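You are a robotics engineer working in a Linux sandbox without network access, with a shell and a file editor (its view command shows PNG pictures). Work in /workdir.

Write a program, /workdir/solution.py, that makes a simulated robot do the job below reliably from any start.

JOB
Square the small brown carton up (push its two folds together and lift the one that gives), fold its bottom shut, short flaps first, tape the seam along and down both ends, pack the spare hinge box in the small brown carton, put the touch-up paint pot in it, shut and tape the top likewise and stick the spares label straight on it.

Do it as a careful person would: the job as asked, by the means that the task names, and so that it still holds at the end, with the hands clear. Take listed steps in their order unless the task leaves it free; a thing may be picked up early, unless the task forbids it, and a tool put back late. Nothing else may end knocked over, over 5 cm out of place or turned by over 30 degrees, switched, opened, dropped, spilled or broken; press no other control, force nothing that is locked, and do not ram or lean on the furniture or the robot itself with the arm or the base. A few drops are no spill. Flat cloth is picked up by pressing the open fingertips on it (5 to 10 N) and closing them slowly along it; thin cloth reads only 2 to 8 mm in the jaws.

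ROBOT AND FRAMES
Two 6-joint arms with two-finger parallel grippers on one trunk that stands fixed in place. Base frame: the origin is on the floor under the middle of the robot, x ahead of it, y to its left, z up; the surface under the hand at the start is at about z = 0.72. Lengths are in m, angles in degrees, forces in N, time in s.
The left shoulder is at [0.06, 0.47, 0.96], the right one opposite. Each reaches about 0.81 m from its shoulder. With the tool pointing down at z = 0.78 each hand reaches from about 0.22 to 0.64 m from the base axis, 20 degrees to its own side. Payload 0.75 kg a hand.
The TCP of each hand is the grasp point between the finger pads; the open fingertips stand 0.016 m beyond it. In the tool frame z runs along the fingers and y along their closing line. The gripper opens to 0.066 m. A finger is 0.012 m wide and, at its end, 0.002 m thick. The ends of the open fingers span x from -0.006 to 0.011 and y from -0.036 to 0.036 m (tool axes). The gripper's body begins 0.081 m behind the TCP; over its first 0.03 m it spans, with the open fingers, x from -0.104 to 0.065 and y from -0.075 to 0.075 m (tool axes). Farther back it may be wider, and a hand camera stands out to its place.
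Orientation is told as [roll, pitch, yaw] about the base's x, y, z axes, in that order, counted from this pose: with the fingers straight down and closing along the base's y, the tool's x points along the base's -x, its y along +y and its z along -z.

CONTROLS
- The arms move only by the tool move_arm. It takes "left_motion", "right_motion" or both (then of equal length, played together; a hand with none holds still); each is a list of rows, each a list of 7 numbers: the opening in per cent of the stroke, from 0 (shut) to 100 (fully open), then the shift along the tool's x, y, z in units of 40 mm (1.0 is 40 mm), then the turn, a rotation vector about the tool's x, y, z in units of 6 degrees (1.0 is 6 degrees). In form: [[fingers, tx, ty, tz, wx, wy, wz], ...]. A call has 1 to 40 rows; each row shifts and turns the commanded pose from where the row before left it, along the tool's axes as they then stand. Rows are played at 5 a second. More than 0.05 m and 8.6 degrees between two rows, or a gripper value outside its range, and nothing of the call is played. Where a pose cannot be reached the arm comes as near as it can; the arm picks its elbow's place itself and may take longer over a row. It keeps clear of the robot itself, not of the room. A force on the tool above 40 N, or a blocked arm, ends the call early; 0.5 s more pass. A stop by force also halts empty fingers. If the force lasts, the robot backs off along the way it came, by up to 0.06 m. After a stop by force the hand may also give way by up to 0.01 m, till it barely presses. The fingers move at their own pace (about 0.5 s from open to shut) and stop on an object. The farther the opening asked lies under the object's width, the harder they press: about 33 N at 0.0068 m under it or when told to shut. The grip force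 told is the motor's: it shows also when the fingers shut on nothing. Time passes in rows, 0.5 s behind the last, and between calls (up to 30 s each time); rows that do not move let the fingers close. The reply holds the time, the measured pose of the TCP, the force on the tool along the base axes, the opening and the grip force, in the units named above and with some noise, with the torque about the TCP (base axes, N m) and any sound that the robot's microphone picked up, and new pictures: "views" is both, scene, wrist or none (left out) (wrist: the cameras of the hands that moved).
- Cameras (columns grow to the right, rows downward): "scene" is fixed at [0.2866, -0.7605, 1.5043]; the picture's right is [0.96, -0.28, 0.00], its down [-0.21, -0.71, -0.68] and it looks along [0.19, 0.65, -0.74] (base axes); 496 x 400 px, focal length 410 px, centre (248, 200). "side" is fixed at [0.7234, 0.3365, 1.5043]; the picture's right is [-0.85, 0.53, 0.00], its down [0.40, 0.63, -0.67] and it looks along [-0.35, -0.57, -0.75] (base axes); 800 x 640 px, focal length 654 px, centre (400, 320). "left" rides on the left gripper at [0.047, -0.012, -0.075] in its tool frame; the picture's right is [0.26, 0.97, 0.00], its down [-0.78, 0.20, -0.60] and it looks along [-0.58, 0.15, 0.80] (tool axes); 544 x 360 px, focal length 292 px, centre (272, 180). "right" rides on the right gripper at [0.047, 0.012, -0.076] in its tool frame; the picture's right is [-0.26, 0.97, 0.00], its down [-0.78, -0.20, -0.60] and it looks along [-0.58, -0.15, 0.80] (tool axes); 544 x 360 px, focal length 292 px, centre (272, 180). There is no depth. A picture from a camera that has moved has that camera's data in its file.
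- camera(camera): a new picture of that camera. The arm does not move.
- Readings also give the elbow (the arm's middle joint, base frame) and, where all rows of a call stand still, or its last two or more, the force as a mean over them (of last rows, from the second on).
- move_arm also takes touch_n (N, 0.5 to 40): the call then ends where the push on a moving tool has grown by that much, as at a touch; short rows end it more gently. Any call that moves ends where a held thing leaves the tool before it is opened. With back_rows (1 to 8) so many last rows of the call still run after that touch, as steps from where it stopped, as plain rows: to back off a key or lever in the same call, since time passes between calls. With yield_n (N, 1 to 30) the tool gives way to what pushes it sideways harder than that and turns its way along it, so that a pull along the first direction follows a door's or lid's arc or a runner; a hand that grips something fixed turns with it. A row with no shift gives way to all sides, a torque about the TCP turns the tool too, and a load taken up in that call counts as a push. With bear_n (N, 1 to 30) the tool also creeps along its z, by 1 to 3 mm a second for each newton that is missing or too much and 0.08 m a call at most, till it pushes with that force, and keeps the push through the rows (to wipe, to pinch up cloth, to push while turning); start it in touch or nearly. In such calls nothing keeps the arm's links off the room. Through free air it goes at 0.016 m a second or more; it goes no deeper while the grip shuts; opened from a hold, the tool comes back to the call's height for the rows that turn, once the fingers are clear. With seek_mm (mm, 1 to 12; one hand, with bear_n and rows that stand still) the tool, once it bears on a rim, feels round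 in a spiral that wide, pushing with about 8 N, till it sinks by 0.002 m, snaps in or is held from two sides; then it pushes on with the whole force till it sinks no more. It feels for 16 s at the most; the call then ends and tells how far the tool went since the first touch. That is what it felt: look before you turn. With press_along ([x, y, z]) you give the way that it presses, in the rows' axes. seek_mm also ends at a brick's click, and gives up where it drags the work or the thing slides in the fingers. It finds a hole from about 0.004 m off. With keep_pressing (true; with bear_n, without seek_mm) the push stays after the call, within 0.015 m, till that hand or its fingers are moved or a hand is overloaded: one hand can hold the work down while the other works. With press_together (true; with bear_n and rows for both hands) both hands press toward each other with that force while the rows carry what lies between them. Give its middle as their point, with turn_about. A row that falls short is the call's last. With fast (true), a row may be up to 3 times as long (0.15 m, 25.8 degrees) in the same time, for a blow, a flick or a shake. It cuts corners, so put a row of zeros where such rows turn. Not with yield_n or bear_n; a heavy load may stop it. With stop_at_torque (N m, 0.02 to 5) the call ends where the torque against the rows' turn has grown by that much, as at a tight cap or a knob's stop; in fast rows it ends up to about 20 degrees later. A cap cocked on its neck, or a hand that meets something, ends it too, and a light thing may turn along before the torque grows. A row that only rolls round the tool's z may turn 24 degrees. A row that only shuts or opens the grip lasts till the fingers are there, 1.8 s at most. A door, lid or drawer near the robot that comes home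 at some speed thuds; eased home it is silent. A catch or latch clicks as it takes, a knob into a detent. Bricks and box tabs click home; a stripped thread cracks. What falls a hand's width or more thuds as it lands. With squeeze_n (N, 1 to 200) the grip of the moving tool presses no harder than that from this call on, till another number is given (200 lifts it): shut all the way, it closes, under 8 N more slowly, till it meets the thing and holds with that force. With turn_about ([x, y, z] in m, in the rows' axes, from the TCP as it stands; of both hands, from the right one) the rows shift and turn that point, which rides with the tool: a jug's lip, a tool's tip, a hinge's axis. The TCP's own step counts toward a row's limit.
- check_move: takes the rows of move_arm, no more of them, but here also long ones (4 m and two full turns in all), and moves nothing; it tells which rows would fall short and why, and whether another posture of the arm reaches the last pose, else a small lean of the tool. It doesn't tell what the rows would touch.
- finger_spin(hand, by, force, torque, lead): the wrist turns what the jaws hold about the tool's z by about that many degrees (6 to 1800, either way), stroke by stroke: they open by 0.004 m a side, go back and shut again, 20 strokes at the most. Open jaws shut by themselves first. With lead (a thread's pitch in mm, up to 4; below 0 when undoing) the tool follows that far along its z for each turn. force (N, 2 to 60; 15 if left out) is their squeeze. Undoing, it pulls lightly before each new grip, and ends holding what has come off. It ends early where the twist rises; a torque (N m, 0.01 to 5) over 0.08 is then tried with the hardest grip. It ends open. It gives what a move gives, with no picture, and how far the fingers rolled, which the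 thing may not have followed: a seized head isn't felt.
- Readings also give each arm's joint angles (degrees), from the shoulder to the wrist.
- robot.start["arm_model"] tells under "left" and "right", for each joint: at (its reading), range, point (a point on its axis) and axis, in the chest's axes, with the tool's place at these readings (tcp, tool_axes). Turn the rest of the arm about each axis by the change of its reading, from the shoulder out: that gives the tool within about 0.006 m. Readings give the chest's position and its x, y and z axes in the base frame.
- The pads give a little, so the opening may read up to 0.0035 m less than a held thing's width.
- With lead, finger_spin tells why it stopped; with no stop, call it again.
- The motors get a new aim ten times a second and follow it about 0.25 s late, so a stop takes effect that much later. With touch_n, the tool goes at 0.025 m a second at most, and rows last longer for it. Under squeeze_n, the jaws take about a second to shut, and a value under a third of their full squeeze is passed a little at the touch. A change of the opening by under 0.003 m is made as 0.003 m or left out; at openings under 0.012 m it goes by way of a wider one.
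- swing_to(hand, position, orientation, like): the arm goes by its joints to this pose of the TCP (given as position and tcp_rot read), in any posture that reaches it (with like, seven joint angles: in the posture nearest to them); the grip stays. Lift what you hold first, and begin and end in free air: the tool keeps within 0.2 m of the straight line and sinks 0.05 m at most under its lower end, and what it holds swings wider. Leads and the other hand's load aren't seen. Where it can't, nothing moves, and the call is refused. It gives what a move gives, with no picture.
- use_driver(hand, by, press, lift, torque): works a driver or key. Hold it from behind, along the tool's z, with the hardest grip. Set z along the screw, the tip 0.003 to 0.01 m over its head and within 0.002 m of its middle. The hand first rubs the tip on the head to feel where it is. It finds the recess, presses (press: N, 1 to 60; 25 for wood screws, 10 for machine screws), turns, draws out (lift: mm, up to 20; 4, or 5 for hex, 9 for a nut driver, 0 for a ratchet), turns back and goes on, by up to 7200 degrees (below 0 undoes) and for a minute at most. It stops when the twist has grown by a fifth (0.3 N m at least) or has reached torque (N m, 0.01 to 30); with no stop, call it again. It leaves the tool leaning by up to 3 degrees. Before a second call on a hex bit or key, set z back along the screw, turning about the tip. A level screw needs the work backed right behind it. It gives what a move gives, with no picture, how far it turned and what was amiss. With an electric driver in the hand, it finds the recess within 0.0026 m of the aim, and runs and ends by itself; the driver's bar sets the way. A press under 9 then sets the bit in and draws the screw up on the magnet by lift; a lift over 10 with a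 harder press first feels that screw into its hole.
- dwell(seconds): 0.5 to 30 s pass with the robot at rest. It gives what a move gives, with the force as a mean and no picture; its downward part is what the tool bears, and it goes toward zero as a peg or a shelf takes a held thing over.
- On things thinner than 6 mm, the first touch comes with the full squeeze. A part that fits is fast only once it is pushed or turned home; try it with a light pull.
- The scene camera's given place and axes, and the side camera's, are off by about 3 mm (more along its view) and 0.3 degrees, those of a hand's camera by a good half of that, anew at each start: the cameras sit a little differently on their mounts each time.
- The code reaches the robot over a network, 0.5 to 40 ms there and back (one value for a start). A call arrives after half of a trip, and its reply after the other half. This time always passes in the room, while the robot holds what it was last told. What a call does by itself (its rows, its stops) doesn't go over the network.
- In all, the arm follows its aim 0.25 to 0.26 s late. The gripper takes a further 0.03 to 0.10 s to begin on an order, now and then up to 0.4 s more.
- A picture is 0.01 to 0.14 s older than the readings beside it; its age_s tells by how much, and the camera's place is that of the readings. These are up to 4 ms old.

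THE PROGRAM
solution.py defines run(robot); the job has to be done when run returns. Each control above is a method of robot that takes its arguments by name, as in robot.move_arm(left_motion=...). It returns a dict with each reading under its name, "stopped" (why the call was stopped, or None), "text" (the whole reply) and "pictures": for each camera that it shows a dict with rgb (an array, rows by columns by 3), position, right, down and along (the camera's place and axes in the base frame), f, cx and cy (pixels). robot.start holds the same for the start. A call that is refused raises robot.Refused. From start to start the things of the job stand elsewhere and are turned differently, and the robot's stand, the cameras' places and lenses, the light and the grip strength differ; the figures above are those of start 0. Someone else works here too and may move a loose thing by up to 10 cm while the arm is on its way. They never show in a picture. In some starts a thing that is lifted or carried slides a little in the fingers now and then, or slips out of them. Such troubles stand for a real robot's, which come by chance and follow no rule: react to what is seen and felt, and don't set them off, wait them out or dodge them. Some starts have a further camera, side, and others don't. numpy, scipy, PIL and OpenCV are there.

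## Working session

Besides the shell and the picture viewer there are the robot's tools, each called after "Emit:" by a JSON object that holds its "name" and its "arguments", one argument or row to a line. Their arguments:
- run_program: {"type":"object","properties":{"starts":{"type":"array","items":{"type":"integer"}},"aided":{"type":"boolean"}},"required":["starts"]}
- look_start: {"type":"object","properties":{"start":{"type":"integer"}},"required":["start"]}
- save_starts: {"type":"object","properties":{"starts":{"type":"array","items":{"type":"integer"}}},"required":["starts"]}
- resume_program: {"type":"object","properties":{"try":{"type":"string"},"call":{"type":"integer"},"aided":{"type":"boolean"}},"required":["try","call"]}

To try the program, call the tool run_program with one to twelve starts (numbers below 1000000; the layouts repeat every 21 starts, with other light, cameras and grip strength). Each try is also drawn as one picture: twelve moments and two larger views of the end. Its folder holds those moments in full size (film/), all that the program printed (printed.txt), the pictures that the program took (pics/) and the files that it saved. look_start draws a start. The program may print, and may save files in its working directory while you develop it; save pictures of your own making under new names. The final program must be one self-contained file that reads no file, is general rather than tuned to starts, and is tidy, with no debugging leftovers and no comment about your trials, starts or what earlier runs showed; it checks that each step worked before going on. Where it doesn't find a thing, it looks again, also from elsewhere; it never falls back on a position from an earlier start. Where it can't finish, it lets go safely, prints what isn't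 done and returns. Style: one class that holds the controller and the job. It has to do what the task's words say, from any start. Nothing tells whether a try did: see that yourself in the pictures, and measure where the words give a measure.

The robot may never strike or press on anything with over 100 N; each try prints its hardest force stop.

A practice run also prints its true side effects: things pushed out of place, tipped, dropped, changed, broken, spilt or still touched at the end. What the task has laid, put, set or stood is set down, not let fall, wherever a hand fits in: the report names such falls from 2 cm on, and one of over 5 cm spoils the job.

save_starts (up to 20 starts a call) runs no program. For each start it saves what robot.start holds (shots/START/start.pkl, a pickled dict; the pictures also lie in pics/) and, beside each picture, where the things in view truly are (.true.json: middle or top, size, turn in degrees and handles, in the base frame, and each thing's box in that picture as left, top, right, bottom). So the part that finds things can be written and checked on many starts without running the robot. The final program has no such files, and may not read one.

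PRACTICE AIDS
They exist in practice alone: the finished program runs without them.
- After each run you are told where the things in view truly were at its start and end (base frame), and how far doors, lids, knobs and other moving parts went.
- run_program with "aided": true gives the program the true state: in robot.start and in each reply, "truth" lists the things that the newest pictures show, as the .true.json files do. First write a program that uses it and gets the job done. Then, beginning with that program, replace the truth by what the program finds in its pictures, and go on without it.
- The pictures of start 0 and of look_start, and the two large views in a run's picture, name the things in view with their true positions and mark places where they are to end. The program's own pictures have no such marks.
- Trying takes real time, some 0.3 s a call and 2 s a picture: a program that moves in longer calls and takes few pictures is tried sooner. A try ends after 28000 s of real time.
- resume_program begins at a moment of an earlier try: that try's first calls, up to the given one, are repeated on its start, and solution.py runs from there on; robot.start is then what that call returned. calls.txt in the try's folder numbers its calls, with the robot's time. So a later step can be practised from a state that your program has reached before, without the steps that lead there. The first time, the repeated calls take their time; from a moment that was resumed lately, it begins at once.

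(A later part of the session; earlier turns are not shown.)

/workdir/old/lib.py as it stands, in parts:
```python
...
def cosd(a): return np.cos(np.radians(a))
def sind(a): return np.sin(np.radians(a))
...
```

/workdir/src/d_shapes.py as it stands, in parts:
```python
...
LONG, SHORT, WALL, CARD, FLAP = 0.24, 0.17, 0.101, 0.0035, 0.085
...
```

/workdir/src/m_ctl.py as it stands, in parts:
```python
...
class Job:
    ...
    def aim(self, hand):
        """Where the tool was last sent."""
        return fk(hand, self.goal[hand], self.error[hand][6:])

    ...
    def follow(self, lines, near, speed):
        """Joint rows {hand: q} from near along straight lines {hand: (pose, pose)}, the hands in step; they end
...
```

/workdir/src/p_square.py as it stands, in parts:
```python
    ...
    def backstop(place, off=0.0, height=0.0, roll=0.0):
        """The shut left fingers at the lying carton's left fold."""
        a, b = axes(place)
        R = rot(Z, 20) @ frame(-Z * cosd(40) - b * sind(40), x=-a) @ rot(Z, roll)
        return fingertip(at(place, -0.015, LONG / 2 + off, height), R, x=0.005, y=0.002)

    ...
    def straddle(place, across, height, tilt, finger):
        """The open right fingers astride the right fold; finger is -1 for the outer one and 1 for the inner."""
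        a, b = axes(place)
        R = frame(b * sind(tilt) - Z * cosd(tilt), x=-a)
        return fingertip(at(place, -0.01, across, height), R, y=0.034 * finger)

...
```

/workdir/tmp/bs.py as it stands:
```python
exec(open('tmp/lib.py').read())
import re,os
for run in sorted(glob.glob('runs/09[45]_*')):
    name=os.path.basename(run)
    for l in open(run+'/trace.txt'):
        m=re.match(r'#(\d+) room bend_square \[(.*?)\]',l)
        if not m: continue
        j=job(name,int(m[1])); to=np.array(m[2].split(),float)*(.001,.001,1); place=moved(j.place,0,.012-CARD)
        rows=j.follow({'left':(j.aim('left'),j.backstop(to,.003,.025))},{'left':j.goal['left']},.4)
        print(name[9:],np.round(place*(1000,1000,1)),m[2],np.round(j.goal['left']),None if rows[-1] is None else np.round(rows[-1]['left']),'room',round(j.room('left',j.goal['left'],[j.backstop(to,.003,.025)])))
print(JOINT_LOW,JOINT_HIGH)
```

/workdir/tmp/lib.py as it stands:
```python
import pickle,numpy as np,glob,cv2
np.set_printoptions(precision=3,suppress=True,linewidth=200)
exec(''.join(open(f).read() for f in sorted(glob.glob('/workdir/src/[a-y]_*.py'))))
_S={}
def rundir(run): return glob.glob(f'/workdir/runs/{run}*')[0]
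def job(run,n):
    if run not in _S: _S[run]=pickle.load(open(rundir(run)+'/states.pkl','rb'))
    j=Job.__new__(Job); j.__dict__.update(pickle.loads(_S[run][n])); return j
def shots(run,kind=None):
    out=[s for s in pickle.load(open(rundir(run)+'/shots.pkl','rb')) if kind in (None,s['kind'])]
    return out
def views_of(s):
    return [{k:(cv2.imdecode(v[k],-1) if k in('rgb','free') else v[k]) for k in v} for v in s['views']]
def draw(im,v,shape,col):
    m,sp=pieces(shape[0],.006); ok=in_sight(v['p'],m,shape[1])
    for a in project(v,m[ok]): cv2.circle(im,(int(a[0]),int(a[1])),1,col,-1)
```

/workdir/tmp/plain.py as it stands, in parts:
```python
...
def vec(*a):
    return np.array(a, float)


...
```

```bash
cd /workdir && cat src/m_ctl.py
```

```text
# ------------------------------------------------------------ the controller

# Spread of the unknowns: camera mount (mm, degrees), then the arm's errors as links() takes them.
ARM_SPREAD = vec(*[1.7] * 3, *[0.17] * 3, 1.2, 0.6, 0.8, 3, 2, 3, 3, 3, 2, 0.25, 0.25, 1.5, 1.5, 1.5)
ERROR_SPREAD = {'left': ARM_SPREAD, 'right': ARM_SPREAD, 'scene': vec(3, 3, 6, 0.3, 0.3, 0.3)}
# The soft joints (N m a degree) give way to a weight that the motors leave unborne (N, at a point on the tool),
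# and come to rest some degrees short of their aim.
STIFFNESS = vec(1.3, 3.2, 3.2, 1.0, 1.0, 0.19)
UNBORNE = 6.0, -Z * 0.14
FRICTION = vec(0.03, 0.7, 0.48, 0.25, 0.2, 0.18)
SURVEY = {
    'left': [(63, 16, 94, -14, 58, 2), (64, 10, 81, -21, 83, -8), (22, 40, 45, 23, 110, -53),
             (29, -16, 104, 4, 72, -68), (-4, 1, 122, 79, 85, 6), (-2, 22, 83, 75, 94, 41),
             (53, 2, 106, 4, 30, 128), (52, 12, 98, 0, 72, 40)],
    'right': [(43, -15, 108, -2, 70, 91), (31, -16, 138, 48, 33, 27), (-25, 27, 75, 72, 105, 56),
              (-49, -15, 124, 61, 102, 10), (31, 47, 40, -5, 109, -29), (54, -3, 114, -55, 94, -40),
              (-17, -33, 121, 2, 68, -97), (0, -8, 112, 0, 78, -5)],
}
# Where the hands' cameras look at the carton from: always, when a hand looks alone, and to see the carton's ends.
EYES = {'left': vec(-0.1, 0.26, 0.34), 'right': vec(-0.1, -0.26, 0.34)}
LONE_EYES = {'left': vec(0.13, 0.3, 0.27), 'right': vec(0.13, -0.24, 0.3)}
END_EYES = {'left': vec(-0.22, 0.16, 0.3), 'right': vec(0.22, -0.2, 0.3)}
PARK = vec(15, -25, 100, 0, 90, 0)
OPEN, SHUT = 100.0, 0.0
# How well a shape has to fit the pictures for the thing to count as seen.
CLEAR = 0.19
SLACK = {hand: np.zeros(3) for hand in HANDS}


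class Mishap(Exception):
    """Something did not go as planned."""


class Unseen(Mishap):
    """A thing is nowhere to be seen."""


class Job:
    """Controller and job. Poses are true poses (p, R) in the base frame; the arms' errors are calibrated out."""

    def __init__(self, robot):
        self.robot = robot
        self.reply = robot.start
        self.error = {name: np.zeros(len(spread)) for name, spread in ERROR_SPREAD.items()}
        self.grip = {hand: OPEN for hand in HANDS}
        self.command, self.goal, self.trim, self.way, self.press = {}, {}, {}, {}, {}
        self.load = {hand: (0.0, np.zeros(3)) for hand in HANDS}
        self.carried = {hand: NOTHING for hand in HANDS}
        self.point = {hand: Z * TIP for hand in HANDS}
        self.held = {hand: None for hand in HANDS}
        self.unsure = set()
        # The things: their places, their bulk, and the poses that set them down where they were taken from.
        self.things, self.blocks, self.way_back, self.doubted = {}, {}, {}, None
        self.lie, self.packed, self.spare_place = {name: name for name in THINGS}, set(), None
        self.gun_home, self.gun_astray, self.in_hand = None, False, inverse(GUN_GRASP)
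        self.flip, self.label_laid, self.aside = 1, False, 0.0
        # The carton: flaps holds the folds of its upper ones; the right, near, left and far one.
        self.lying, self.place, self.shear, self.rim, self.flaps = True, np.zeros(3), 2.0, HIGH_RIM, np.zeros(4)
        self.taped, self.passes, self.views, self.doubts = False, 0, [], []
        for hand in HANDS:
            self.start_from_reading(hand)

    # ----- readings

    def call(self, control, **arguments):
        try:
            reply = getattr(self.robot, control)(**arguments)
        except self.robot.Refused as why:
            raise Mishap(why) from why
        if 'left_position' in reply:
            self.reply = reply
        return reply

    def joints(self, hand):
        return np.delete(np.array(self.reply[hand + '_joint angles'], float), 2)

    def read_pose(self, hand):
        turn = Rotation.from_euler('xyz', self.reply[hand + '_tcp_rot'], degrees=True).as_matrix()
        return np.array(self.reply[hand + '_position'], float), turn @ DOWN

    def pose(self, hand):
        """Where the tool truly is."""
        return corrected(hand, self.joints(hand), self.error[hand][6:], *self.read_pose(hand))

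    def aim(self, hand):
        """Where the tool was last sent."""
        return fk(hand, self.goal[hand], self.error[hand][6:])

    def opening(self, hand):
        return self.reply[hand + '_opening']

    def force(self, hand):
        return np.array(self.reply[hand + '_wrist_force'], float)

    def heard(self, sound):
        return sound in self.reply['text'].partition('heard:')[2].partition('\n')[0]

    def start_from_reading(self, hand):
        """Rows are steps from the last command, which after a stop is known only roughly."""
        self.unsure.add(hand)
        self.command[hand] = self.read_pose(hand)
        self.goal[hand] = self.joints(hand)
        self.trim[hand] = np.zeros(6)
        self.way[hand] = np.zeros(6)
        self.press[hand] = np.zeros(3)

    def take_stop(self, hands):
        """Goes on from where a call has fallen short. Only a flap that leaves the fingers is no mishap."""
        why = self.reply['stopped'] or ''
        for hand in HANDS if why else hands:
            self.start_from_reading(hand)
        if 'left the tool' in why:
            hand = 'left' if 'left hand' in why else 'right' if 'right hand' in why else list(hands)[0]
            why = self.held[hand] and self.lose(hand)
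        if why:
            raise Mishap(why)

    def lose(self, hand):
        """Notes that a thing has fallen from a hand, and puts that into words."""
        name = self.held[hand]
        if name in self.things:
            self.things[name] = vec(*placed_balls(self.pose(hand), self.carried[hand])[0, :2], self.things[name][2])
        self.release(hand)
        return f'the {name} has slipped out of the fingers'

    def release(self, hand):
        """Notes that a hand is empty again."""
        name, self.held[hand] = self.held[hand], None
        self.load[hand], self.carried[hand], self.point[hand] = (0.0, np.zeros(3)), NOTHING, Z * TIP
        if name in self.things:
            self.note(name, self.things[name])

    def send(self, hand, q):
        """Gives a hand in free air its command as a whole pose, in the posture of the joint readings q."""
        way = np.clip(self.way[hand] + (q - self.goal[hand]) / 0.3, -1, 1)
        p, R = fk(hand, q + self.lead(hand, q, np.zeros(3)) + FRICTION * way)
        turn = Rotation.from_matrix(R @ DOWN).as_euler('xyz', degrees=True)
        try:
            reply = self.call('swing_to', hand=hand, position=p.tolist(), orientation=turn.tolist(),
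                              like=np.insert(q, 2, 0).tolist())
        except Mishap:
            return False
        if reply['stopped'] or np.abs(self.joints(hand) - q).max() > 20:
            self.take_stop([hand])
            return False
        self.command[hand], self.goal[hand], self.way[hand] = (p, R), q, way
        self.unsure.discard(hand)
        return True

    # ----- motion

    def solve(self, hand, pose, near=None):
        q = ik(hand, pose[0], pose[1], self.goal[hand] if near is None else near, self.error[hand][6:])
        if q is None or joint_margin(q) < 1:
            raise Mishap(f'the {hand} hand cannot reach {np.round(pose[0], 2)}')
        return q

    def follow(self, lines, near, speed):
        """Joint rows {hand: q} from near along straight lines {hand: (pose, pose)}, the hands in step; they end
        with None where a pose is out of reach. Rows get shorter where a nearly straight wrist has to spin."""
        full = 1 / max(self.steps(*line, speed) for line in lines.values())
        rows, done, step = [near], 0.0, full
        while done < 1 - 1e-6:
            share = min(done + step, 1)
            row = {hand: ik(hand, *between(*line, share), rows[-1][hand], self.error[hand][6:])
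                   for hand, line in lines.items()}
            if any(q is None for q in row.values()):
                return rows[1:] + [None]
            if step > full / 7 and max(np.abs(q - rows[-1][hand]).max() for hand, q in row.items()) > 22:
                step /= 2
            else:
                rows, done, step = rows + [row], share, min(2 * step, full)
        return rows[1:]

    def room(self, hand, q, poses):
        """How freely, in degrees, the joints go from q through these poses; below 1 where they cannot."""
        path = [q]
        for line in zip([fk(hand, q, self.error[hand][6:])] + poses, poses):
            rows = self.follow({hand: line}, {hand: path[-1]}, 1.0)
            if rows[-1] is None:
                return -99
            path += [row[hand] for row in rows]
        return min(min(joint_margin(q), 2 + abs(q[4]), 75 - np.abs(q - last).max())
                   for last, q in zip([q] + path, path))

    def posture(self, hand, poses):
        """Joint readings for the first pose, in a wrist posture that lasts through the others."""
        choices = [ik(hand, *poses[0], q, self.error[hand][6:]) for q in ik_all(hand, *poses[0])]
        choices = [(self.room(hand, q, poses[1:]), q) for q in choices if q is not None]
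        if not choices or max(room for room, q in choices) < 1:
            raise Mishap(f'the {hand} hand cannot reach {np.round(poses[0][0], 2)}')
        return max(choices, key=lambda c: min(c[0], 15) - np.abs(c[1] - self.goal[hand]).max() / 30)[1]

    def best_way(self, hand, ways, blocks, like):
        """Of some (merit, poses), the one that the arm follows most freely and clear of some blocks, in a posture
        near to like. Tells the joint readings at its start, too."""
        choices = []
        for merit, way in ways:
            gap = min(gap_to_blocks(balls_at(pose), blocks) for pose in way)
            for q in ik_all(hand, *way[0]):
                freedom = min(self.room(hand, q, way[1:]), 12) - np.abs(q - like)[3:].max() / 100
                space = 600 * min(gap, 0.01) + 200 * min(self.clearance(hand, q), 0.02)
                choices.append((merit + freedom + space, q, way))
        if not choices:
            raise Mishap(f'the {hand} hand cannot reach the work')
        _, q, way = max(choices, key=lambda choice: choice[0])
        return self.solve(hand, way[0], q), way

    @staticmethod
    def steps(a, b, speed):
        """How many rows the way from pose a to pose b takes; at speed 1 a row is 30 mm or 6.5 degrees."""
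        return max(1, int(np.ceil(max(norm(b[0] - a[0]) / 0.03, angle_between(a[1], b[1]) / 6.5) / speed - 1e-3)))

    def by_joints(self, hand, q_from, q_to, speed=1.0):
        poses = [fk(hand, q_from + (q_to - q_from) * k / 8) for k in range(9)]
        pace = max(max(norm(b[0] - a[0]) / 0.03, angle_between(a[1], b[1]) / 6.5) for a, b in zip(poses, poses[1:]))
        n = max(1, int(np.ceil(max(pace * 8, np.abs(q_to - q_from).max() / 10) / speed)))
        return [q_from + (q_to - q_from) * k / n for k in range(1, n + 1)]

    def by_lines(self, stops, speed=1.0):
        """Joint rows along straight lines through the poses of stops {hand: poses}, the hands in step."""
        rows, now = [{hand: self.goal[hand] for hand in stops}], {hand: self.aim(hand) for hand in stops}
        for leg in range(max(len(poses) for poses in stops.values())):
            to = {hand: poses[min(leg, len(poses) - 1)] for hand, poses in stops.items()}
            rows += self.follow({hand: (now[hand], to[hand]) for hand in stops}, rows[-1], speed)
            if rows[-1] is None or any(joint_margin(q) < 1 or np.abs(q - last[hand]).max() > 75
                                       for last, row in zip(rows, rows[1:]) for hand, q in row.items()):
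                raise Mishap('a pose is out of reach')
            now = to
        return {hand: [row[hand] for row in rows[1:]] for hand in stops}

    def lead(self, hand, q, press):
        """How far the soft joints must be aimed ahead to bear their load and to press (N, tool axes)."""
        torques = sum(joint_torques(hand, q, Z * weight, centre)
                      for weight, centre in (UNBORNE, self.load[hand]) if weight)
        if press.any():
            torques += joint_torques(hand, q, fk(hand, q)[1] @ press, self.point[hand])
        return torques / STIFFNESS + self.trim[hand]

    def pushing(self, hand, direction):
        """How hard a hand pushes in a direction: what it was told, less what its joints have spent by running past
        their goal. The joints with the least friction count most."""
        levers = joint_torques(hand, self.goal[hand], direction, self.point[hand])
        weights = levers / (STIFFNESS * (FRICTION + 0.05)) ** 2
        spent = STIFFNESS * (self.joints(hand) - self.goal[hand])
        return direction @ self.aim(hand)[1] @ self.press[hand] - weights @ spent / (weights @ levers)

    def play(self, rows, grip=None, press=None, rest=0, gradually=False, **options):
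        """Plays joint rows {hand: [q]}, aiming ahead of sag and friction. Tells whether they all ran.

        press {hand: force in the tool's axes} is reached over the first rows and lasts till it is changed.
        grip {hand: per cent} is asked for at once, or gradually over the rows.
        """
        before, grip_before = dict(self.press), dict(self.grip)
        self.grip.update(grip or {})
        self.press.update(press or {})
        count = max(len(qs) for qs in rows.values()) + rest
        motions, states = {}, {}
        for hand, qs in rows.items():
            (p0, R0), q0, way = self.command[hand], self.goal[hand], self.way[hand]
            motions[hand], states[hand] = [], []
            for k, q in enumerate(list(qs) + [qs[-1] if len(qs) else q0] * (count - len(qs))):
                way = np.clip(way + (q - q0) / 0.3, -1, 1)
                force = before[hand] + (self.press[hand] - before[hand]) * min(1, (k + 1) / min(count, 4))
                p, R = fk(hand, q + self.lead(hand, q, force) + FRICTION * way) if len(qs) else (p0, R0)
                shift, turn = R0.T @ (p - p0), np.degrees(log_rot(R0.T @ R))
                shift, turn = shift * min(1, 0.049 / (norm(shift) + 1e-9)), turn * min(1, 8.5 / (norm(turn) + 1e-9))
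                fingers = np.interp(k + 1, [0, len(qs) if gradually else 1], [grip_before[hand], self.grip[hand]])
                motions[hand].append([float(fingers), *(shift / 0.04).tolist(), *(turn / 6).tolist()])
                p0, R0, q0 = p0 + R0 @ shift, R0 @ rotvec(np.radians(turn)), q
                states[hand].append(((p0, R0), q0, way))
        for first in range(0, count, 40):
            last = min(first + 40, count) - 1
            for hand in rows:
                self.command[hand], self.goal[hand], self.way[hand] = states[hand][last]
            reply = self.call('move_arm', **{hand + '_motion': motions[hand][first:last + 1] for hand in rows},
                              **options)
            if reply['stopped'] or 'out of reach' in reply['text']:
                self.take_stop(rows)
                return False
        for hand in rows:
            if np.abs(self.goal[hand] - self.joints(hand)).max() > 20:  # the wrist has taken another posture
                self.goal[hand] = self.solve(hand, self.aim(hand), self.joints(hand))
        return True

    def move(self, speed=1.0, left=None, right=None, push=None, **options):
        """Moves one hand or both along straight lines; each is given a pose or a list of poses.

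        push {hand: force in the base's axes} is what the hands press with from now on.
        Where a flap slips off a finger and so stops the call, they go on from the nearest pose.
        """
        stops = {hand: way if isinstance(way, list) else [way]
                 for hand, way in zip(HANDS, (left, right)) if way is not None}
        for hand in push or {}:
            stops.setdefault(hand, [self.aim(hand)])
        press = {hand: stops[hand][-1][1].T @ force for hand, force in (push or {}).items()}
        for _ in range(4):
            if self.play(self.by_lines(stops, speed), press=press, **options) or not self.reply['stopped']:
                break
            leader = max(stops, key=lambda hand: len(stops[hand]))
            passed = np.argmin([norm(p - self.pose(leader)[0]) for p, R in stops[leader]])
            stops = {hand: poses[min(passed, len(poses) - 1):] for hand, poses in stops.items()}

    def stay(self, **push):
        """Hands in touch stay where they have got to, and press with just the given force."""
        for hand in push:
            self.goal[hand], self.way[hand], self.trim[hand] = self.joints(hand), np.zeros(6), np.zeros(6)
        self.move(push=push, rest=1)

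    def shift(self, hand, step, speed=1.0, **options):
        p, R = self.aim(hand)
        self.move(speed, **{hand: (p + step, R)}, **options)

    def swing(self, left=None, right=None, speed=1.0, **options):
        """Moves one hand or both by their joints, in free air: to joint readings, to a pose,
        or to the first of a list of poses that are to follow."""
        rows = {}
        for hand, to in zip(HANDS, (left, right)):
            if to is not None:
                self.trim[hand] = np.zeros(6)
                q = to if isinstance(to, np.ndarray) else self.posture(hand, to if isinstance(to, list) else [to])
                rows[hand] = self.by_joints(hand, self.goal[hand], q, speed)
        return self.play(rows, **options)

    def balls(self, hand, q):
        return arm_balls(hand, q, self.error[hand][6:], np.vstack([hand_balls(0.066), self.carried[hand]]))

    def obstacles(self, *but):
        return [one for name, blocks in self.blocks.items() if name not in but for one in blocks]

    def clearance(self, hand, q, other=None):
        """The least gap between this arm at joint readings q and the room, the things and the other arm."""
        other_hand = HANDS[hand == 'left']
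        balls = self.balls(hand, q)
        return min(gap_to_blocks(balls, FIXTURES + self.obstacles()),
                   gap_between(balls, self.balls(other_hand, self.goal[other_hand] if other is None else other)))

    def twist(self, hand, q):
        """The torque of a load about the closing line. Only above zero does the gripper's body stop it from turning."""
        weight, centre = self.load[hand]
        return weight * np.cross(centre, fk(hand, q)[1][2])[1]

    def route(self, hand, q_to):
        """Joint readings by way of which the arm gets to q_to with room to spare; or None."""
        q_from = self.goal[hand]
        ends = [(q, self.clearance(hand, q)) for q in (q_from, q_to)]
        least_twist = min(self.twist(hand, q_from), self.twist(hand, q_to), 0) - 0.06

        def free(a, b):
            n = int(np.abs(b - a).max() / 4) + 2
            for k in sorted(range(1, n), key=lambda k: k % 4):
                q = a + (b - a) * k / n
                need = min([0.03] + [gap - 0.004 + 0.001 * np.abs(q - end).max() for end, gap in ends])
                if self.clearance(hand, q) < need or self.twist(hand, q) < least_twist:
                    return False
            return True

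        def raised(q, by):
            return np.clip(q + vec(-0.4 * by * np.sign(q[0]), -by, 0, 0, 0, 0), JOINT_LOW + 2, JOINT_HIGH - 2)

        detours = [[]] + [[raised((q_from + q_to) / 2, by)] for by in (10, 20, 35)]
        detours += [[raised(q_from, by), raised(q_to, by)] for by in (10, 20, 35, 50)]
        detours += [[vec(*PARK[:3], *q_from[3:]), vec(*PARK[:3], *q_to[3:])],
                    [raised(q_from, 20), vec(*PARK[:3], *q_from[3:]), vec(*PARK[:3], *q_to[3:]), raised(q_to, 20)]]
        random = np.random.default_rng(0)
        detours += [[raised(q + random.normal(size=6) * vec(12, 8, 15, 25, 25, 25), 20) for q in (q_from, q_to)]
                    for _ in range(150)]
        for way in detours:
            stops = [q_from]
            for q in way + [q_to]:
                a = stops[-1]
                if a[4] * q[4] < 0:  # the wrist passes its straight posture with the other joints at rest
                    middle = a + (q - a) * a[4] / (a[4] - q[4])
                    stops += [middle + vec(0, 0, 0, 0, bend * np.sign(a[4]), 0) for bend in (14, -18)]
                stops.append(q)
            if all(free(a, b) for a, b in zip(stops, stops[1:])):
                return stops
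        return None

    def take_route(self, hand, stops, speed, **options):
        """Goes through the joint readings of a route. Tells whether the arm got to its end."""
        rows = []
        for a, b in zip(stops, stops[1:]):
            if a[4] * b[4] > 0:
                rows += self.by_joints(hand, a, b, speed)
            elif self.play({hand: rows or [a]}, **options):
                self.send(hand, b)
                rows = list(np.linspace(self.goal[hand], b, 5)[1:])
            else:
                return False
        return self.play({hand: rows}, **options) and np.abs(self.goal[hand] - stops[-1]).max() < 1

    def travel(self, left=None, right=None, speed=1.2, grip=None, **options):
        """Like swing, but round whatever is in the way; one arm after the other."""
        targets = {hand: to if isinstance(to, np.ndarray) else self.posture(hand, to if isinstance(to, list) else [to])
                   for hand, to in zip(HANDS, (left, right)) if to is not None}
        for hand in sorted(targets, key=lambda hand: -self.clearance(hand, targets[hand])):
            fingers = {hand: (grip or {}).get(hand, self.grip[hand])}
            for _ in range(3):
                self.trim[hand] = np.zeros(6)
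                stops = self.route(hand, targets[hand])
                if stops is None:
                    raise Mishap(f'the {hand} arm finds no free way')
                if self.take_route(hand, stops, speed, grip=fingers, **options):
                    break
            else:
                raise Mishap(f'the {hand} arm does not get to its place')
            if hand in self.unsure:
                self.send(hand, targets[hand])

    def settle(self, *hands, within=0.0015):
        """Makes up for what the soft joints lag behind their goal. For use in free air."""
        for _ in range(3):
            off = [hand for hand in hands if norm(self.pose(hand)[0] - self.aim(hand)[0]) > within
                   or angle_between(self.pose(hand)[1], self.aim(hand)[1]) > 1.0]
            if not off:
                break
            for hand in off:
                lag = np.clip(self.goal[hand] - self.joints(hand), -2, 2)
                lag[np.abs(lag) < 0.08] = 0
                self.trim[hand] = np.clip(self.trim[hand] + 0.9 * lag, -2, 2)
                self.way[hand] = np.clip(self.way[hand] + lag / 0.3, -1, 1)
            self.play({hand: [self.goal[hand]] for hand in off}, rest=1)

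    def fingers(self, left=None, right=None, **options):
        grip = {hand: value for hand, value in zip(HANDS, (left, right)) if value is not None}
        self.play({hand: [] for hand in grip}, grip=grip, rest=3, **options)

    def let_go(self, *hands):
        self.fingers(**{hand: OPEN for hand in hands})
        self.move(0.7, **{hand: backed(self.aim(hand), 0.06) for hand in hands})

    def withdraw(self, *hands):
        """Takes hands up and out of the way."""
        self.travel(**{hand: vec(*PARK[:3], *self.goal[hand][3:]) for hand in hands})

    # ----- cameras

    def placed(self, view):
        view['p'], view['R'] = camera_pose(view, self.error[view['name']])
        return view

    def look(self, name):
        picture = self.call('camera', camera=name)['pictures'][name]
        readings = (self.joints(name), self.opening(name)) if name in HANDS else ()
        return self.placed(make_view(name, picture, *readings))

    def survey(self):
        """Pictures of the table from many postures of both arms."""
        views = []
        for k, (left, right) in enumerate(zip(SURVEY['left'], SURVEY['right'])):
            self.swing(vec(*left), vec(*right), speed=1.2, rest=2)
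            views += [self.look(hand) for hand in HANDS]
            if k == 3:
                views.append(self.look('scene'))
        return views

    def calibrate(self, views):
        """Finds the errors of the arms and cameras that make the pictures agree, and tells in how many points."""
        names = list(ERROR_SPREAD)
        spread = np.concatenate([ERROR_SPREAD[name] for name in names])
        cuts = np.cumsum([len(ERROR_SPREAD[name]) for name in names])[:-1]
        pairs = [(a, b, *match(a, b, 50)) for a, b in itertools.combinations(views, 2)]
        pairs = [pair for pair in pairs if len(pair[2]) >= 6]

        def residuals(x):
            self.error = dict(zip(names, np.split(x, cuts)))
            for view in views:
                self.placed(view)
            return np.concatenate([epipolar_error(a, b, rays(a, pa), rays(b, pb)) for a, b, pa, pb in pairs])

        x = np.concatenate([self.error[name] for name in names])
        for scale in (20, 10, 5, 2.5, 1.5, 1, 1):
            r = residuals(x)
            jacobian = np.array([(residuals(x + e * 1e-3) - r) / 1e-3 for e in np.eye(len(x))]).T
            step = np.zeros(len(x))
            for _ in range(8):
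                weight = 1 / (1 + ((r + jacobian @ step) / scale) ** 2) ** 2 / max(scale, 1.5) ** 2
                step = -np.linalg.solve(jacobian.T @ (jacobian * weight[:, None]) + np.diag(spread ** -2.0),
                                        jacobian.T @ (weight * r) + x / spread ** 2)
            x = x + step
        return int(np.sum(np.abs(residuals(x)) < 1.5))
```

```bash
cd /workdir && cp old/final_098.py solution.py && sed -i "s#runs/09\[45\]_\*#runs/099_*#" tmp/bs.py && python3 tmp/bs.py; grep -n -i "mishap\|reach\|room " runs/099_start50005/trace.txt | head -30; cat src/t_job.py; sed -n 1,268p src/r_tape.py | grep -n -A14 "def tidy_gun"
```

```text
50005 [337. -39.   1.] 337 -99 1 [ 60.   9.  86.   5.  83. -19.] [ 57.  36. 112. 130.  10. -53.] room 12
50005 [345. -33.  -1.] 345 -123 -1 [ 55.  -0.  84.   5.  94. -23.] [ 57.  39. 106. 106.   9. -31.] room 11
50005 [374.  -1.  -6.] 374 -121 -6 [ 53.  -0.  84.   5.  94. -25.] [ 51.  42.  98.  78.  15. -12.] room 17
[-175. -104.    2. -175. -105. -175.] [175.  70. 178. 175. 126. 175.]
13:#25 room squaring_place [335 -60 0] [20 22 57 58 65]
23:#38 room squaring_place [335 -60 0] [20 22 57 58 65]
49:#63 room squaring_place [335 -60 0] [20 22 57 58 65]
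50:#63 room bend_square [337 -99 1] [23 20]
77:#92 room squaring_place [335 -60 0] [20 22 57 58 65]
78:#92 room bend_square [345 -123 -1] [30 21]
104:#120 room squaring_place [335 -60 0] [20 22 57 58 65]
105:#120 room bend_square [374 -121 -6] [49 22]
131:#147 room stand_up [335 -50 0] [22 21]
141:#158 room stand_up [360 -70 0] [49 21]

    # ----- the job

    def back_off(self, hand):
        """Eases a hand off, opens it unless it carries something, and takes it clear."""
        with suppress(Mishap):
            self.stay(**{hand: np.zeros(3)})
            if not self.held[hand] and self.opening(hand) > 0.0012:
                self.fingers(**{hand: OPEN}, squeeze_n=200)
        for step in (Z * 0.04 if self.held[hand] else Z * 0.015 - self.aim(hand)[1][:, 2] * 0.04, Z * 0.07, Z * 0.07):
            if self.clearance(hand, self.goal[hand]) < 0.03:
                with suppress(Mishap):
                    self.shift(hand, step, 0.5)

    def recover(self):
        """After a mishap: takes the hands clear, empties the right one and sees how the carton stands."""
        for hand in HANDS:
            self.back_off(hand)
        if self.held['right']:
            self.put_back('right')
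        free = [hand for hand in HANDS if not self.held[hand]]
        self.see_carton(*free)
        if self.flaps[::2].max() > 85 and not (self.taped or any(self.taped_at(along) for along in (-0.08, 0, 0.08))):
            self.flaps[::2] = np.minimum(self.flaps[::2], 45)
            self.see_carton(*free)

    def persist(self, step, *arguments):
        """Does a step, going on from what is seen after each mishap."""
        for attempt in range(6):
            try:
                if attempt:
                    self.recover()
                return step(*arguments)
            except Mishap as why:
                print(f'Mishap: {why}.')
        raise Mishap('one step has failed too often')

    def work(self):
        steps = [('squaring the carton up', self.square_up),
                 ('standing it bottom up', self.stand_up),
                 ('shutting and taping its bottom', self.shut_and_tape),
                 ('turning it over', self.turn_over),
                 ('packing the hinge box', self.pack, 'box'),
                 ('packing the paint pot', self.pack, 'pot'),
                 ('shutting and taping its top', self.shut_and_tape),
                 ('sticking the label on', self.stick_label),
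                 ('putting the tape gun back', self.tidy_gun)]
        try:
            self.see_all()
            while steps:
                self.persist(*steps[0][1:])
                steps.pop(0)
        except Exception as why:  # whatever has gone wrong, the hands still let go safely
            print(f'Giving up: {why}.')
        for hand in HANDS:
            self.back_off(hand)
        for hand in HANDS:
            with suppress(Mishap):
                if self.held[hand]:
                    self.put_back(hand)
                self.withdraw(hand)
        for step in steps:
            print(f'Not done: {step[0]}.')
        for doubt in self.doubts:
            print(f'In doubt: {doubt}.')
        if not steps:
            print('The carton is packed, taped and labelled.')


def run(robot):
    Job(robot).work()
84:    def tidy_gun(self):
85-        """Takes a gun that has slipped out of the fingers back to its place."""
86-        if self.gun_astray:
87-            off = self.find('gun', 'right') - self.gun_home
88-            if norm(off[:2]) > 0.025 or abs(wrap(off[2])) > 12:
89-                self.grasp_gun()
90-                self.put_back('right')
91-
92-    def roller(self):
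93-        """Where the gun's roller is, in the carton's axes and from the middle of its top."""
94-        p, R = self.pose('right')
95-        return rot(Z, -self.place[2]) @ (p + R @ self.point['right'] - at(self.place, height=self.rim + 0.002))
96-
97-    def rolling(self, along, height, slope):
98-        """The tool's pose that puts the roller at a place over the seam."""
```

```bash
cd /workdir && sed -n 49,80p runs/099_start50005/trace.txt | cut -c1-220; cat > tmp/b2.py <<'E'
exec(open('tmp/lib.py').read())
for n,to in ((80,vec(.337,-.099,1)),(109,vec(.345,-.123,-1))):
    j=job('099_start50005',n)
    def bending(place, shear):
        across = -LONG / 2 - SHORT * cosd(shear) + 0.033 / sind(shear / 2) - 0.002
        return j.straddle(place, across, SHORT * sind(shear) + 0.005, 45 - 0.62 * (shear - 90), 1)
    print(n,j.goal)
    rows=j.follow({'left':(j.aim('left'),j.backstop(to,.003,.025)),'right':(j.aim('right'),bending(to,90))},dict(j.goal),.4)
    for r in rows: print(None if r is None else (np.round(r['left']),np.round(r['right'])))
E
python3 tmp/b2.py
```

```text
#63 room squaring_place [335 -60 0] [20 22 57 58 65]
#63 room bend_square [337 -99 1] [23 20]
#64 plant:1442 C[339 -45 722] -90 t0 w16  R[-4 1 -2][1 0 3] 
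#65 plant:1442 C[339 -45 722] -90 t0 w16 L[-2 -2 -3][0 -2 3]  
#67 plant:1442 C[339 -45 722] -90 t0 w16 L[-2 2 -4][0 0 2]  
#68 plant:1444 C[339 -45 722] -90 t0 w16 L[1 1 -1][-2 4 5] R[-3 -1 -2][2 0 4] 
#69 plant:1445 C[339 -45 722] -90 t0 w16 L[1 -2 0][2 -1 0] R[0 0 -2][-1 -1 -2] 
#70 plant:1445 C[339 -45 722] -90 t0 w16 L[-2 0 -1][2 -2 -4] R[2 0 1][-1 0 -7] 
#71 plant:1445 C[339 -45 722] -90 t0 w16 L[-1 1 -2][2 -2 -3] R[2 1 2][6 0 -6] 
#72 plant:1446 C[339 -45 722] -90 t0 w16 L[0 0 2][-2 3 4] R[1 1 2][-1 0 4] 
#73 stay:1019 C[339 -45 722] -90 t0 w16 L[0 0 -1][0 2 9]  
#74 bend_square:1510 C[343 -39 723] -89 t0 w90  R[6 -5 4][-7 -12 6] 
#75 bend_square:1511 C[344 -40 723] -88 t0 w90  R[7 -8 1][-3 -11 16] 
#76 bend_square:1512 C[344 -40 722] -88 t0 w90 L[-2 0 -3][3 -3 -9]  
#77 bend_square:1515 C[344 -39 722] -88 t0 w90 L[2 2 -1][-5 15 6]  
#78 bend_square:1516 C[344 -40 722] -88 t0 w90  R[7 -6 2][-4 -10 1] 
#79 bend_square:1517 C[341 -100 722] -90 t0 w90 L[3 2 -1][-3 13 5] R[1 -3 1][6 -2 -2] 
#80 bend_square:1518 C[343 -101 722] -90 t0 w90  R[4 -7 1][-3 -13 14] 
#80 RECOVER ['square_up:1535', 'bend_square:1519', 'move:1009', 'by_lines:939'] C[343 -101 722] -90 t0 w90
#81 stay:1019 C[344 -101 722] -90 t0 w90 L[1 1 0][-1 4 0]  
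#82 back_off:2271 C[344 -100 722] -90 t0 w91 L[-3 -1 -2][4 -5 -6]  
#83 stay:1019 C[344 -97 722] -90 t0 w90  R[1 0 0][3 1 -1] 
#84 back_off:2267 C[347 -54 723] -91 t1 w70  R[0 0 0][3 0 -1] 
#85 back_off:2271 C[346 -38 722] -91 t0 w38  R[1 2 1][0 0 -6] 
#86 recover:2280 C[346 -38 722] -91 t0 w34 L[1 -3 1][2 -1 -3]  
#88 recover:2280 C[346 -38 722] -91 t0 w34 L[1 -1 2][-3 5 -3]  
#89 recover:2280 C[346 -38 722] -91 t0 w34  R[-1 -2 2][0 -1 -4] 
#92 see recover:2280 [345 -41 -1] 34 off [8 6 -2] q [8 35] err [-1 -3 0] 34 []
#92 room squaring_place [335 -60 0] [20 22 57 58 65]
#92 room bend_square [345 -123 -1] [30 21]
#93 plant:1442 C[346 -38 722] -91 t0 w34  R[-2 0 -2][1 -1 4] 
#94 plant:1442 C[346 -38 722] -91 t0 w34 L[0 -1 -1][-1 0 2]  
80 {'left': array([ 57.006,  35.943, 112.352, -52.167, -12.782, 128.158]), 'right': array([ 23.994,   7.353, 130.065,  68.226,  44.418, -23.409])}
(array([ 57.,  36., 112., -50., -13., 127.]), array([ 22.,   8., 131.,  70.,  46., -26.]))
109 {'left': array([ 57.007,  38.774, 105.617, -73.658, -11.628, 148.621]), 'right': array([ 19.737,   6.087, 131.918,  67.631,  45.787, -25.222])}
(array([ 57.,  39., 106., -74., -12., 149.]), array([ 18.,   6., 133.,  69.,  47., -28.]))
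```

```bash
cd /workdir && cat src/a_geom.py | sed -n 1,175p
```

```text
"""Make up, pack, tape and label the small brown carton with two arms."""
import itertools
from contextlib import suppress

import cv2
import numpy as np
from scipy.optimize import least_squares
from scipy.spatial.transform import Rotation

HANDS = ('left', 'right')
X, Y, Z = np.eye(3)
TABLE = 0.72


# ---------------------------------------------------------------- geometry

def vec(*a):
    return np.array(a, float)


def norm(v):
    return float(np.linalg.norm(v))


def unit(v):
    v = np.asarray(v, float)
    return v / np.linalg.norm(v)


def cosd(a):
    return np.cos(np.radians(a))


def sind(a):
    return np.sin(np.radians(a))


def wrap(a, period=360.0):
    return (a + period / 2) % period - period / 2


def heading(v):
    return float(np.degrees(np.arctan2(v[1], v[0])))


def rotvec(v):
    """Rotation matrix of a rotation vector in radians."""
    return cv2.Rodrigues(np.asarray(v, float))[0]


def rot(axis, degrees):
    return rotvec(axis * (np.radians(degrees) / norm(axis)))


def log_rot(R):
    return Rotation.from_matrix(R).as_rotvec()


def angle_between(Ra, Rb):
    return float(np.degrees(np.arccos(np.clip((np.sum(Ra * Rb) - 1) / 2, -1, 1))))


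def between(a, b, share):
    """The pose at a share of the straight way from pose a to pose b."""
    return a[0] + (b[0] - a[0]) * share, a[1] @ rotvec(log_rot(a[1].T @ b[1]) * share)


def frame(z, x=None, y=None):
    """Axes with the given z, and x or y as near to the given direction as can be."""
    z = unit(z)
    if y is None:
        x = unit(np.asarray(x, float) - z * np.dot(x, z))
        return np.column_stack([x, np.cross(z, x), z])
    y = unit(np.asarray(y, float) - z * np.dot(y, z))
    return np.column_stack([np.cross(y, z), y, z])


# -------------------------------------------------------------------- arms

DOWN = np.diag([-1.0, 1.0, -1.0])
SHOULDER = {'left': vec(0.06, 0.47, 0.96), 'right': vec(0.06, -0.47, 0.96)}
JOINT_SIGN = {'left': vec(-1, 1, 1, -1, 1, -1), 'right': vec(1, 1, 1, 1, 1, 1)}
JOINT_LOW = vec(-175, -104, 2, -175, -105, -175)
JOINT_HIGH = vec(175, 70, 178, 175, 126, 175)
UPPER_ARM = vec(0.0595, 0, 0.3)
FOREARM = 0.3
WRIST_TO_TCP = 0.1998
TIP = 0.016
CAMERA_MOUNT = {
    'left': (vec(0.0468, -0.0124, -0.0753), frame([-0.577, 0.153, 0.802], x=[0.256, 0.967, 0])),
    'right': (vec(0.0468, 0.0124, -0.0757), frame([-0.577, -0.153, 0.802], x=[-0.256, 0.967, 0])),
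}


def links(hand, q, error=None):
    """TCP, tool axes, elbow and wrist at the joint readings q.

    error: joint offsets (degrees), shift (mm) and tilt (degrees) of the arm's foot, link lengths (mm).
    """
    shoulder, upper, forearm, R = SHOULDER[hand], UPPER_ARM, FOREARM, np.eye(3)
    if error is not None:
        q = q + error[:6]
        shoulder = shoulder + error[6:9] * 1e-3
        R = rotvec(np.radians([error[9], error[10], 0]))
        upper, forearm = upper + vec(error[11], 0, error[12]) * 1e-3, forearm + error[13] * 1e-3
    q = np.asarray(q, float) * JOINT_SIGN[hand]
    R = R @ rot(Z, q[0]) @ rot(Y, q[1])
    elbow = shoulder + R @ upper
    R = R @ rot(Y, q[2])
    wrist = elbow + R[:, 2] * forearm
    R = R @ rot(Z, q[3]) @ rot(Y, q[4]) @ rot(Z, q[5])
    return wrist + R[:, 2] * WRIST_TO_TCP, R, elbow, wrist


def fk(hand, q, error=None):
    return links(hand, q, error)[:2]


def corrected(hand, q, error, p, R):
    """The true pose of something on the tool that the motors read as (p, R)."""
    (p_read, R_read), (p_true, R_true) = fk(hand, q), fk(hand, q, error)
    turn = R_true @ R_read.T
    return p_true + turn @ (p - p_read), turn @ R


def ik_all(hand, p, R):
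    """Both wrist postures for a pose (elbow up); none where it is out of reach."""
    w = p - R[:, 2] * WRIST_TO_TCP - SHOULDER[hand]
    upper = norm(UPPER_ARM)
    lean = np.degrees(np.arctan2(UPPER_ARM[0], UPPER_ARM[2]))
    c = (w @ w - upper ** 2 - FOREARM ** 2) / (2 * upper * FOREARM)
    if abs(c) > 1:
        return []
    bend = np.degrees(np.arccos(c))
    q1, q3 = heading(w), bend + lean
    q2 = np.degrees(np.arctan2(np.hypot(w[0], w[1]), w[2])
                    - np.arctan2(FOREARM * sind(bend), upper + FOREARM * cosd(bend))) - lean
    M = (rot(Z, q1) @ rot(Y, q2 + q3)).T @ R
    q5 = np.degrees(np.arccos(np.clip(M[2, 2], -1, 1)))
    q4, q6 = heading(M[:, 2]), heading([-M[2, 0], M[2, 1]])
    return [vec(q1, q2, q3, q4, q5, q6) * JOINT_SIGN[hand],
            vec(q1, q2, q3, wrap(q4 + 180), -q5, wrap(q6 + 180)) * JOINT_SIGN[hand]]


def ik(hand, p, R, near, error):
    """The joint readings, in the posture nearest to near, that truly bring the tool to a pose; or None."""
    aim_p, aim_R, q = p, R, near + error[:6]
    for _ in range(3):
        choices = ik_all(hand, aim_p, aim_R)
        if not choices:
            return None
        q = min(choices, key=lambda c: np.abs(c - q).sum())
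        got_p, got_R = fk(hand, q - error[:6], error)
        aim_p, aim_R = aim_p + p - got_p, R @ got_R.T @ aim_R
    return q - error[:6]


def joint_torques(hand, q, force, point):
    """The torques with which the joints exert a force at a point given in the tool's axes."""
    def place(angles):
        p, R = fk(hand, angles)
        return p + R @ point
    here = place(q)
    return np.array([(place(q + e * 0.01) - here) @ force for e in np.eye(6)]) / np.radians(0.01)


def elbow_bend(hand, pose):
    """How far the elbow is bent at a pose. A nearly straight arm cannot press: its friction reads as a high force."""
    return next((q[2] for q in ik_all(hand, *pose)), 0.0)


def joint_margin(q):
    return min((q - JOINT_LOW).min(), (JOINT_HIGH - q).min())
```

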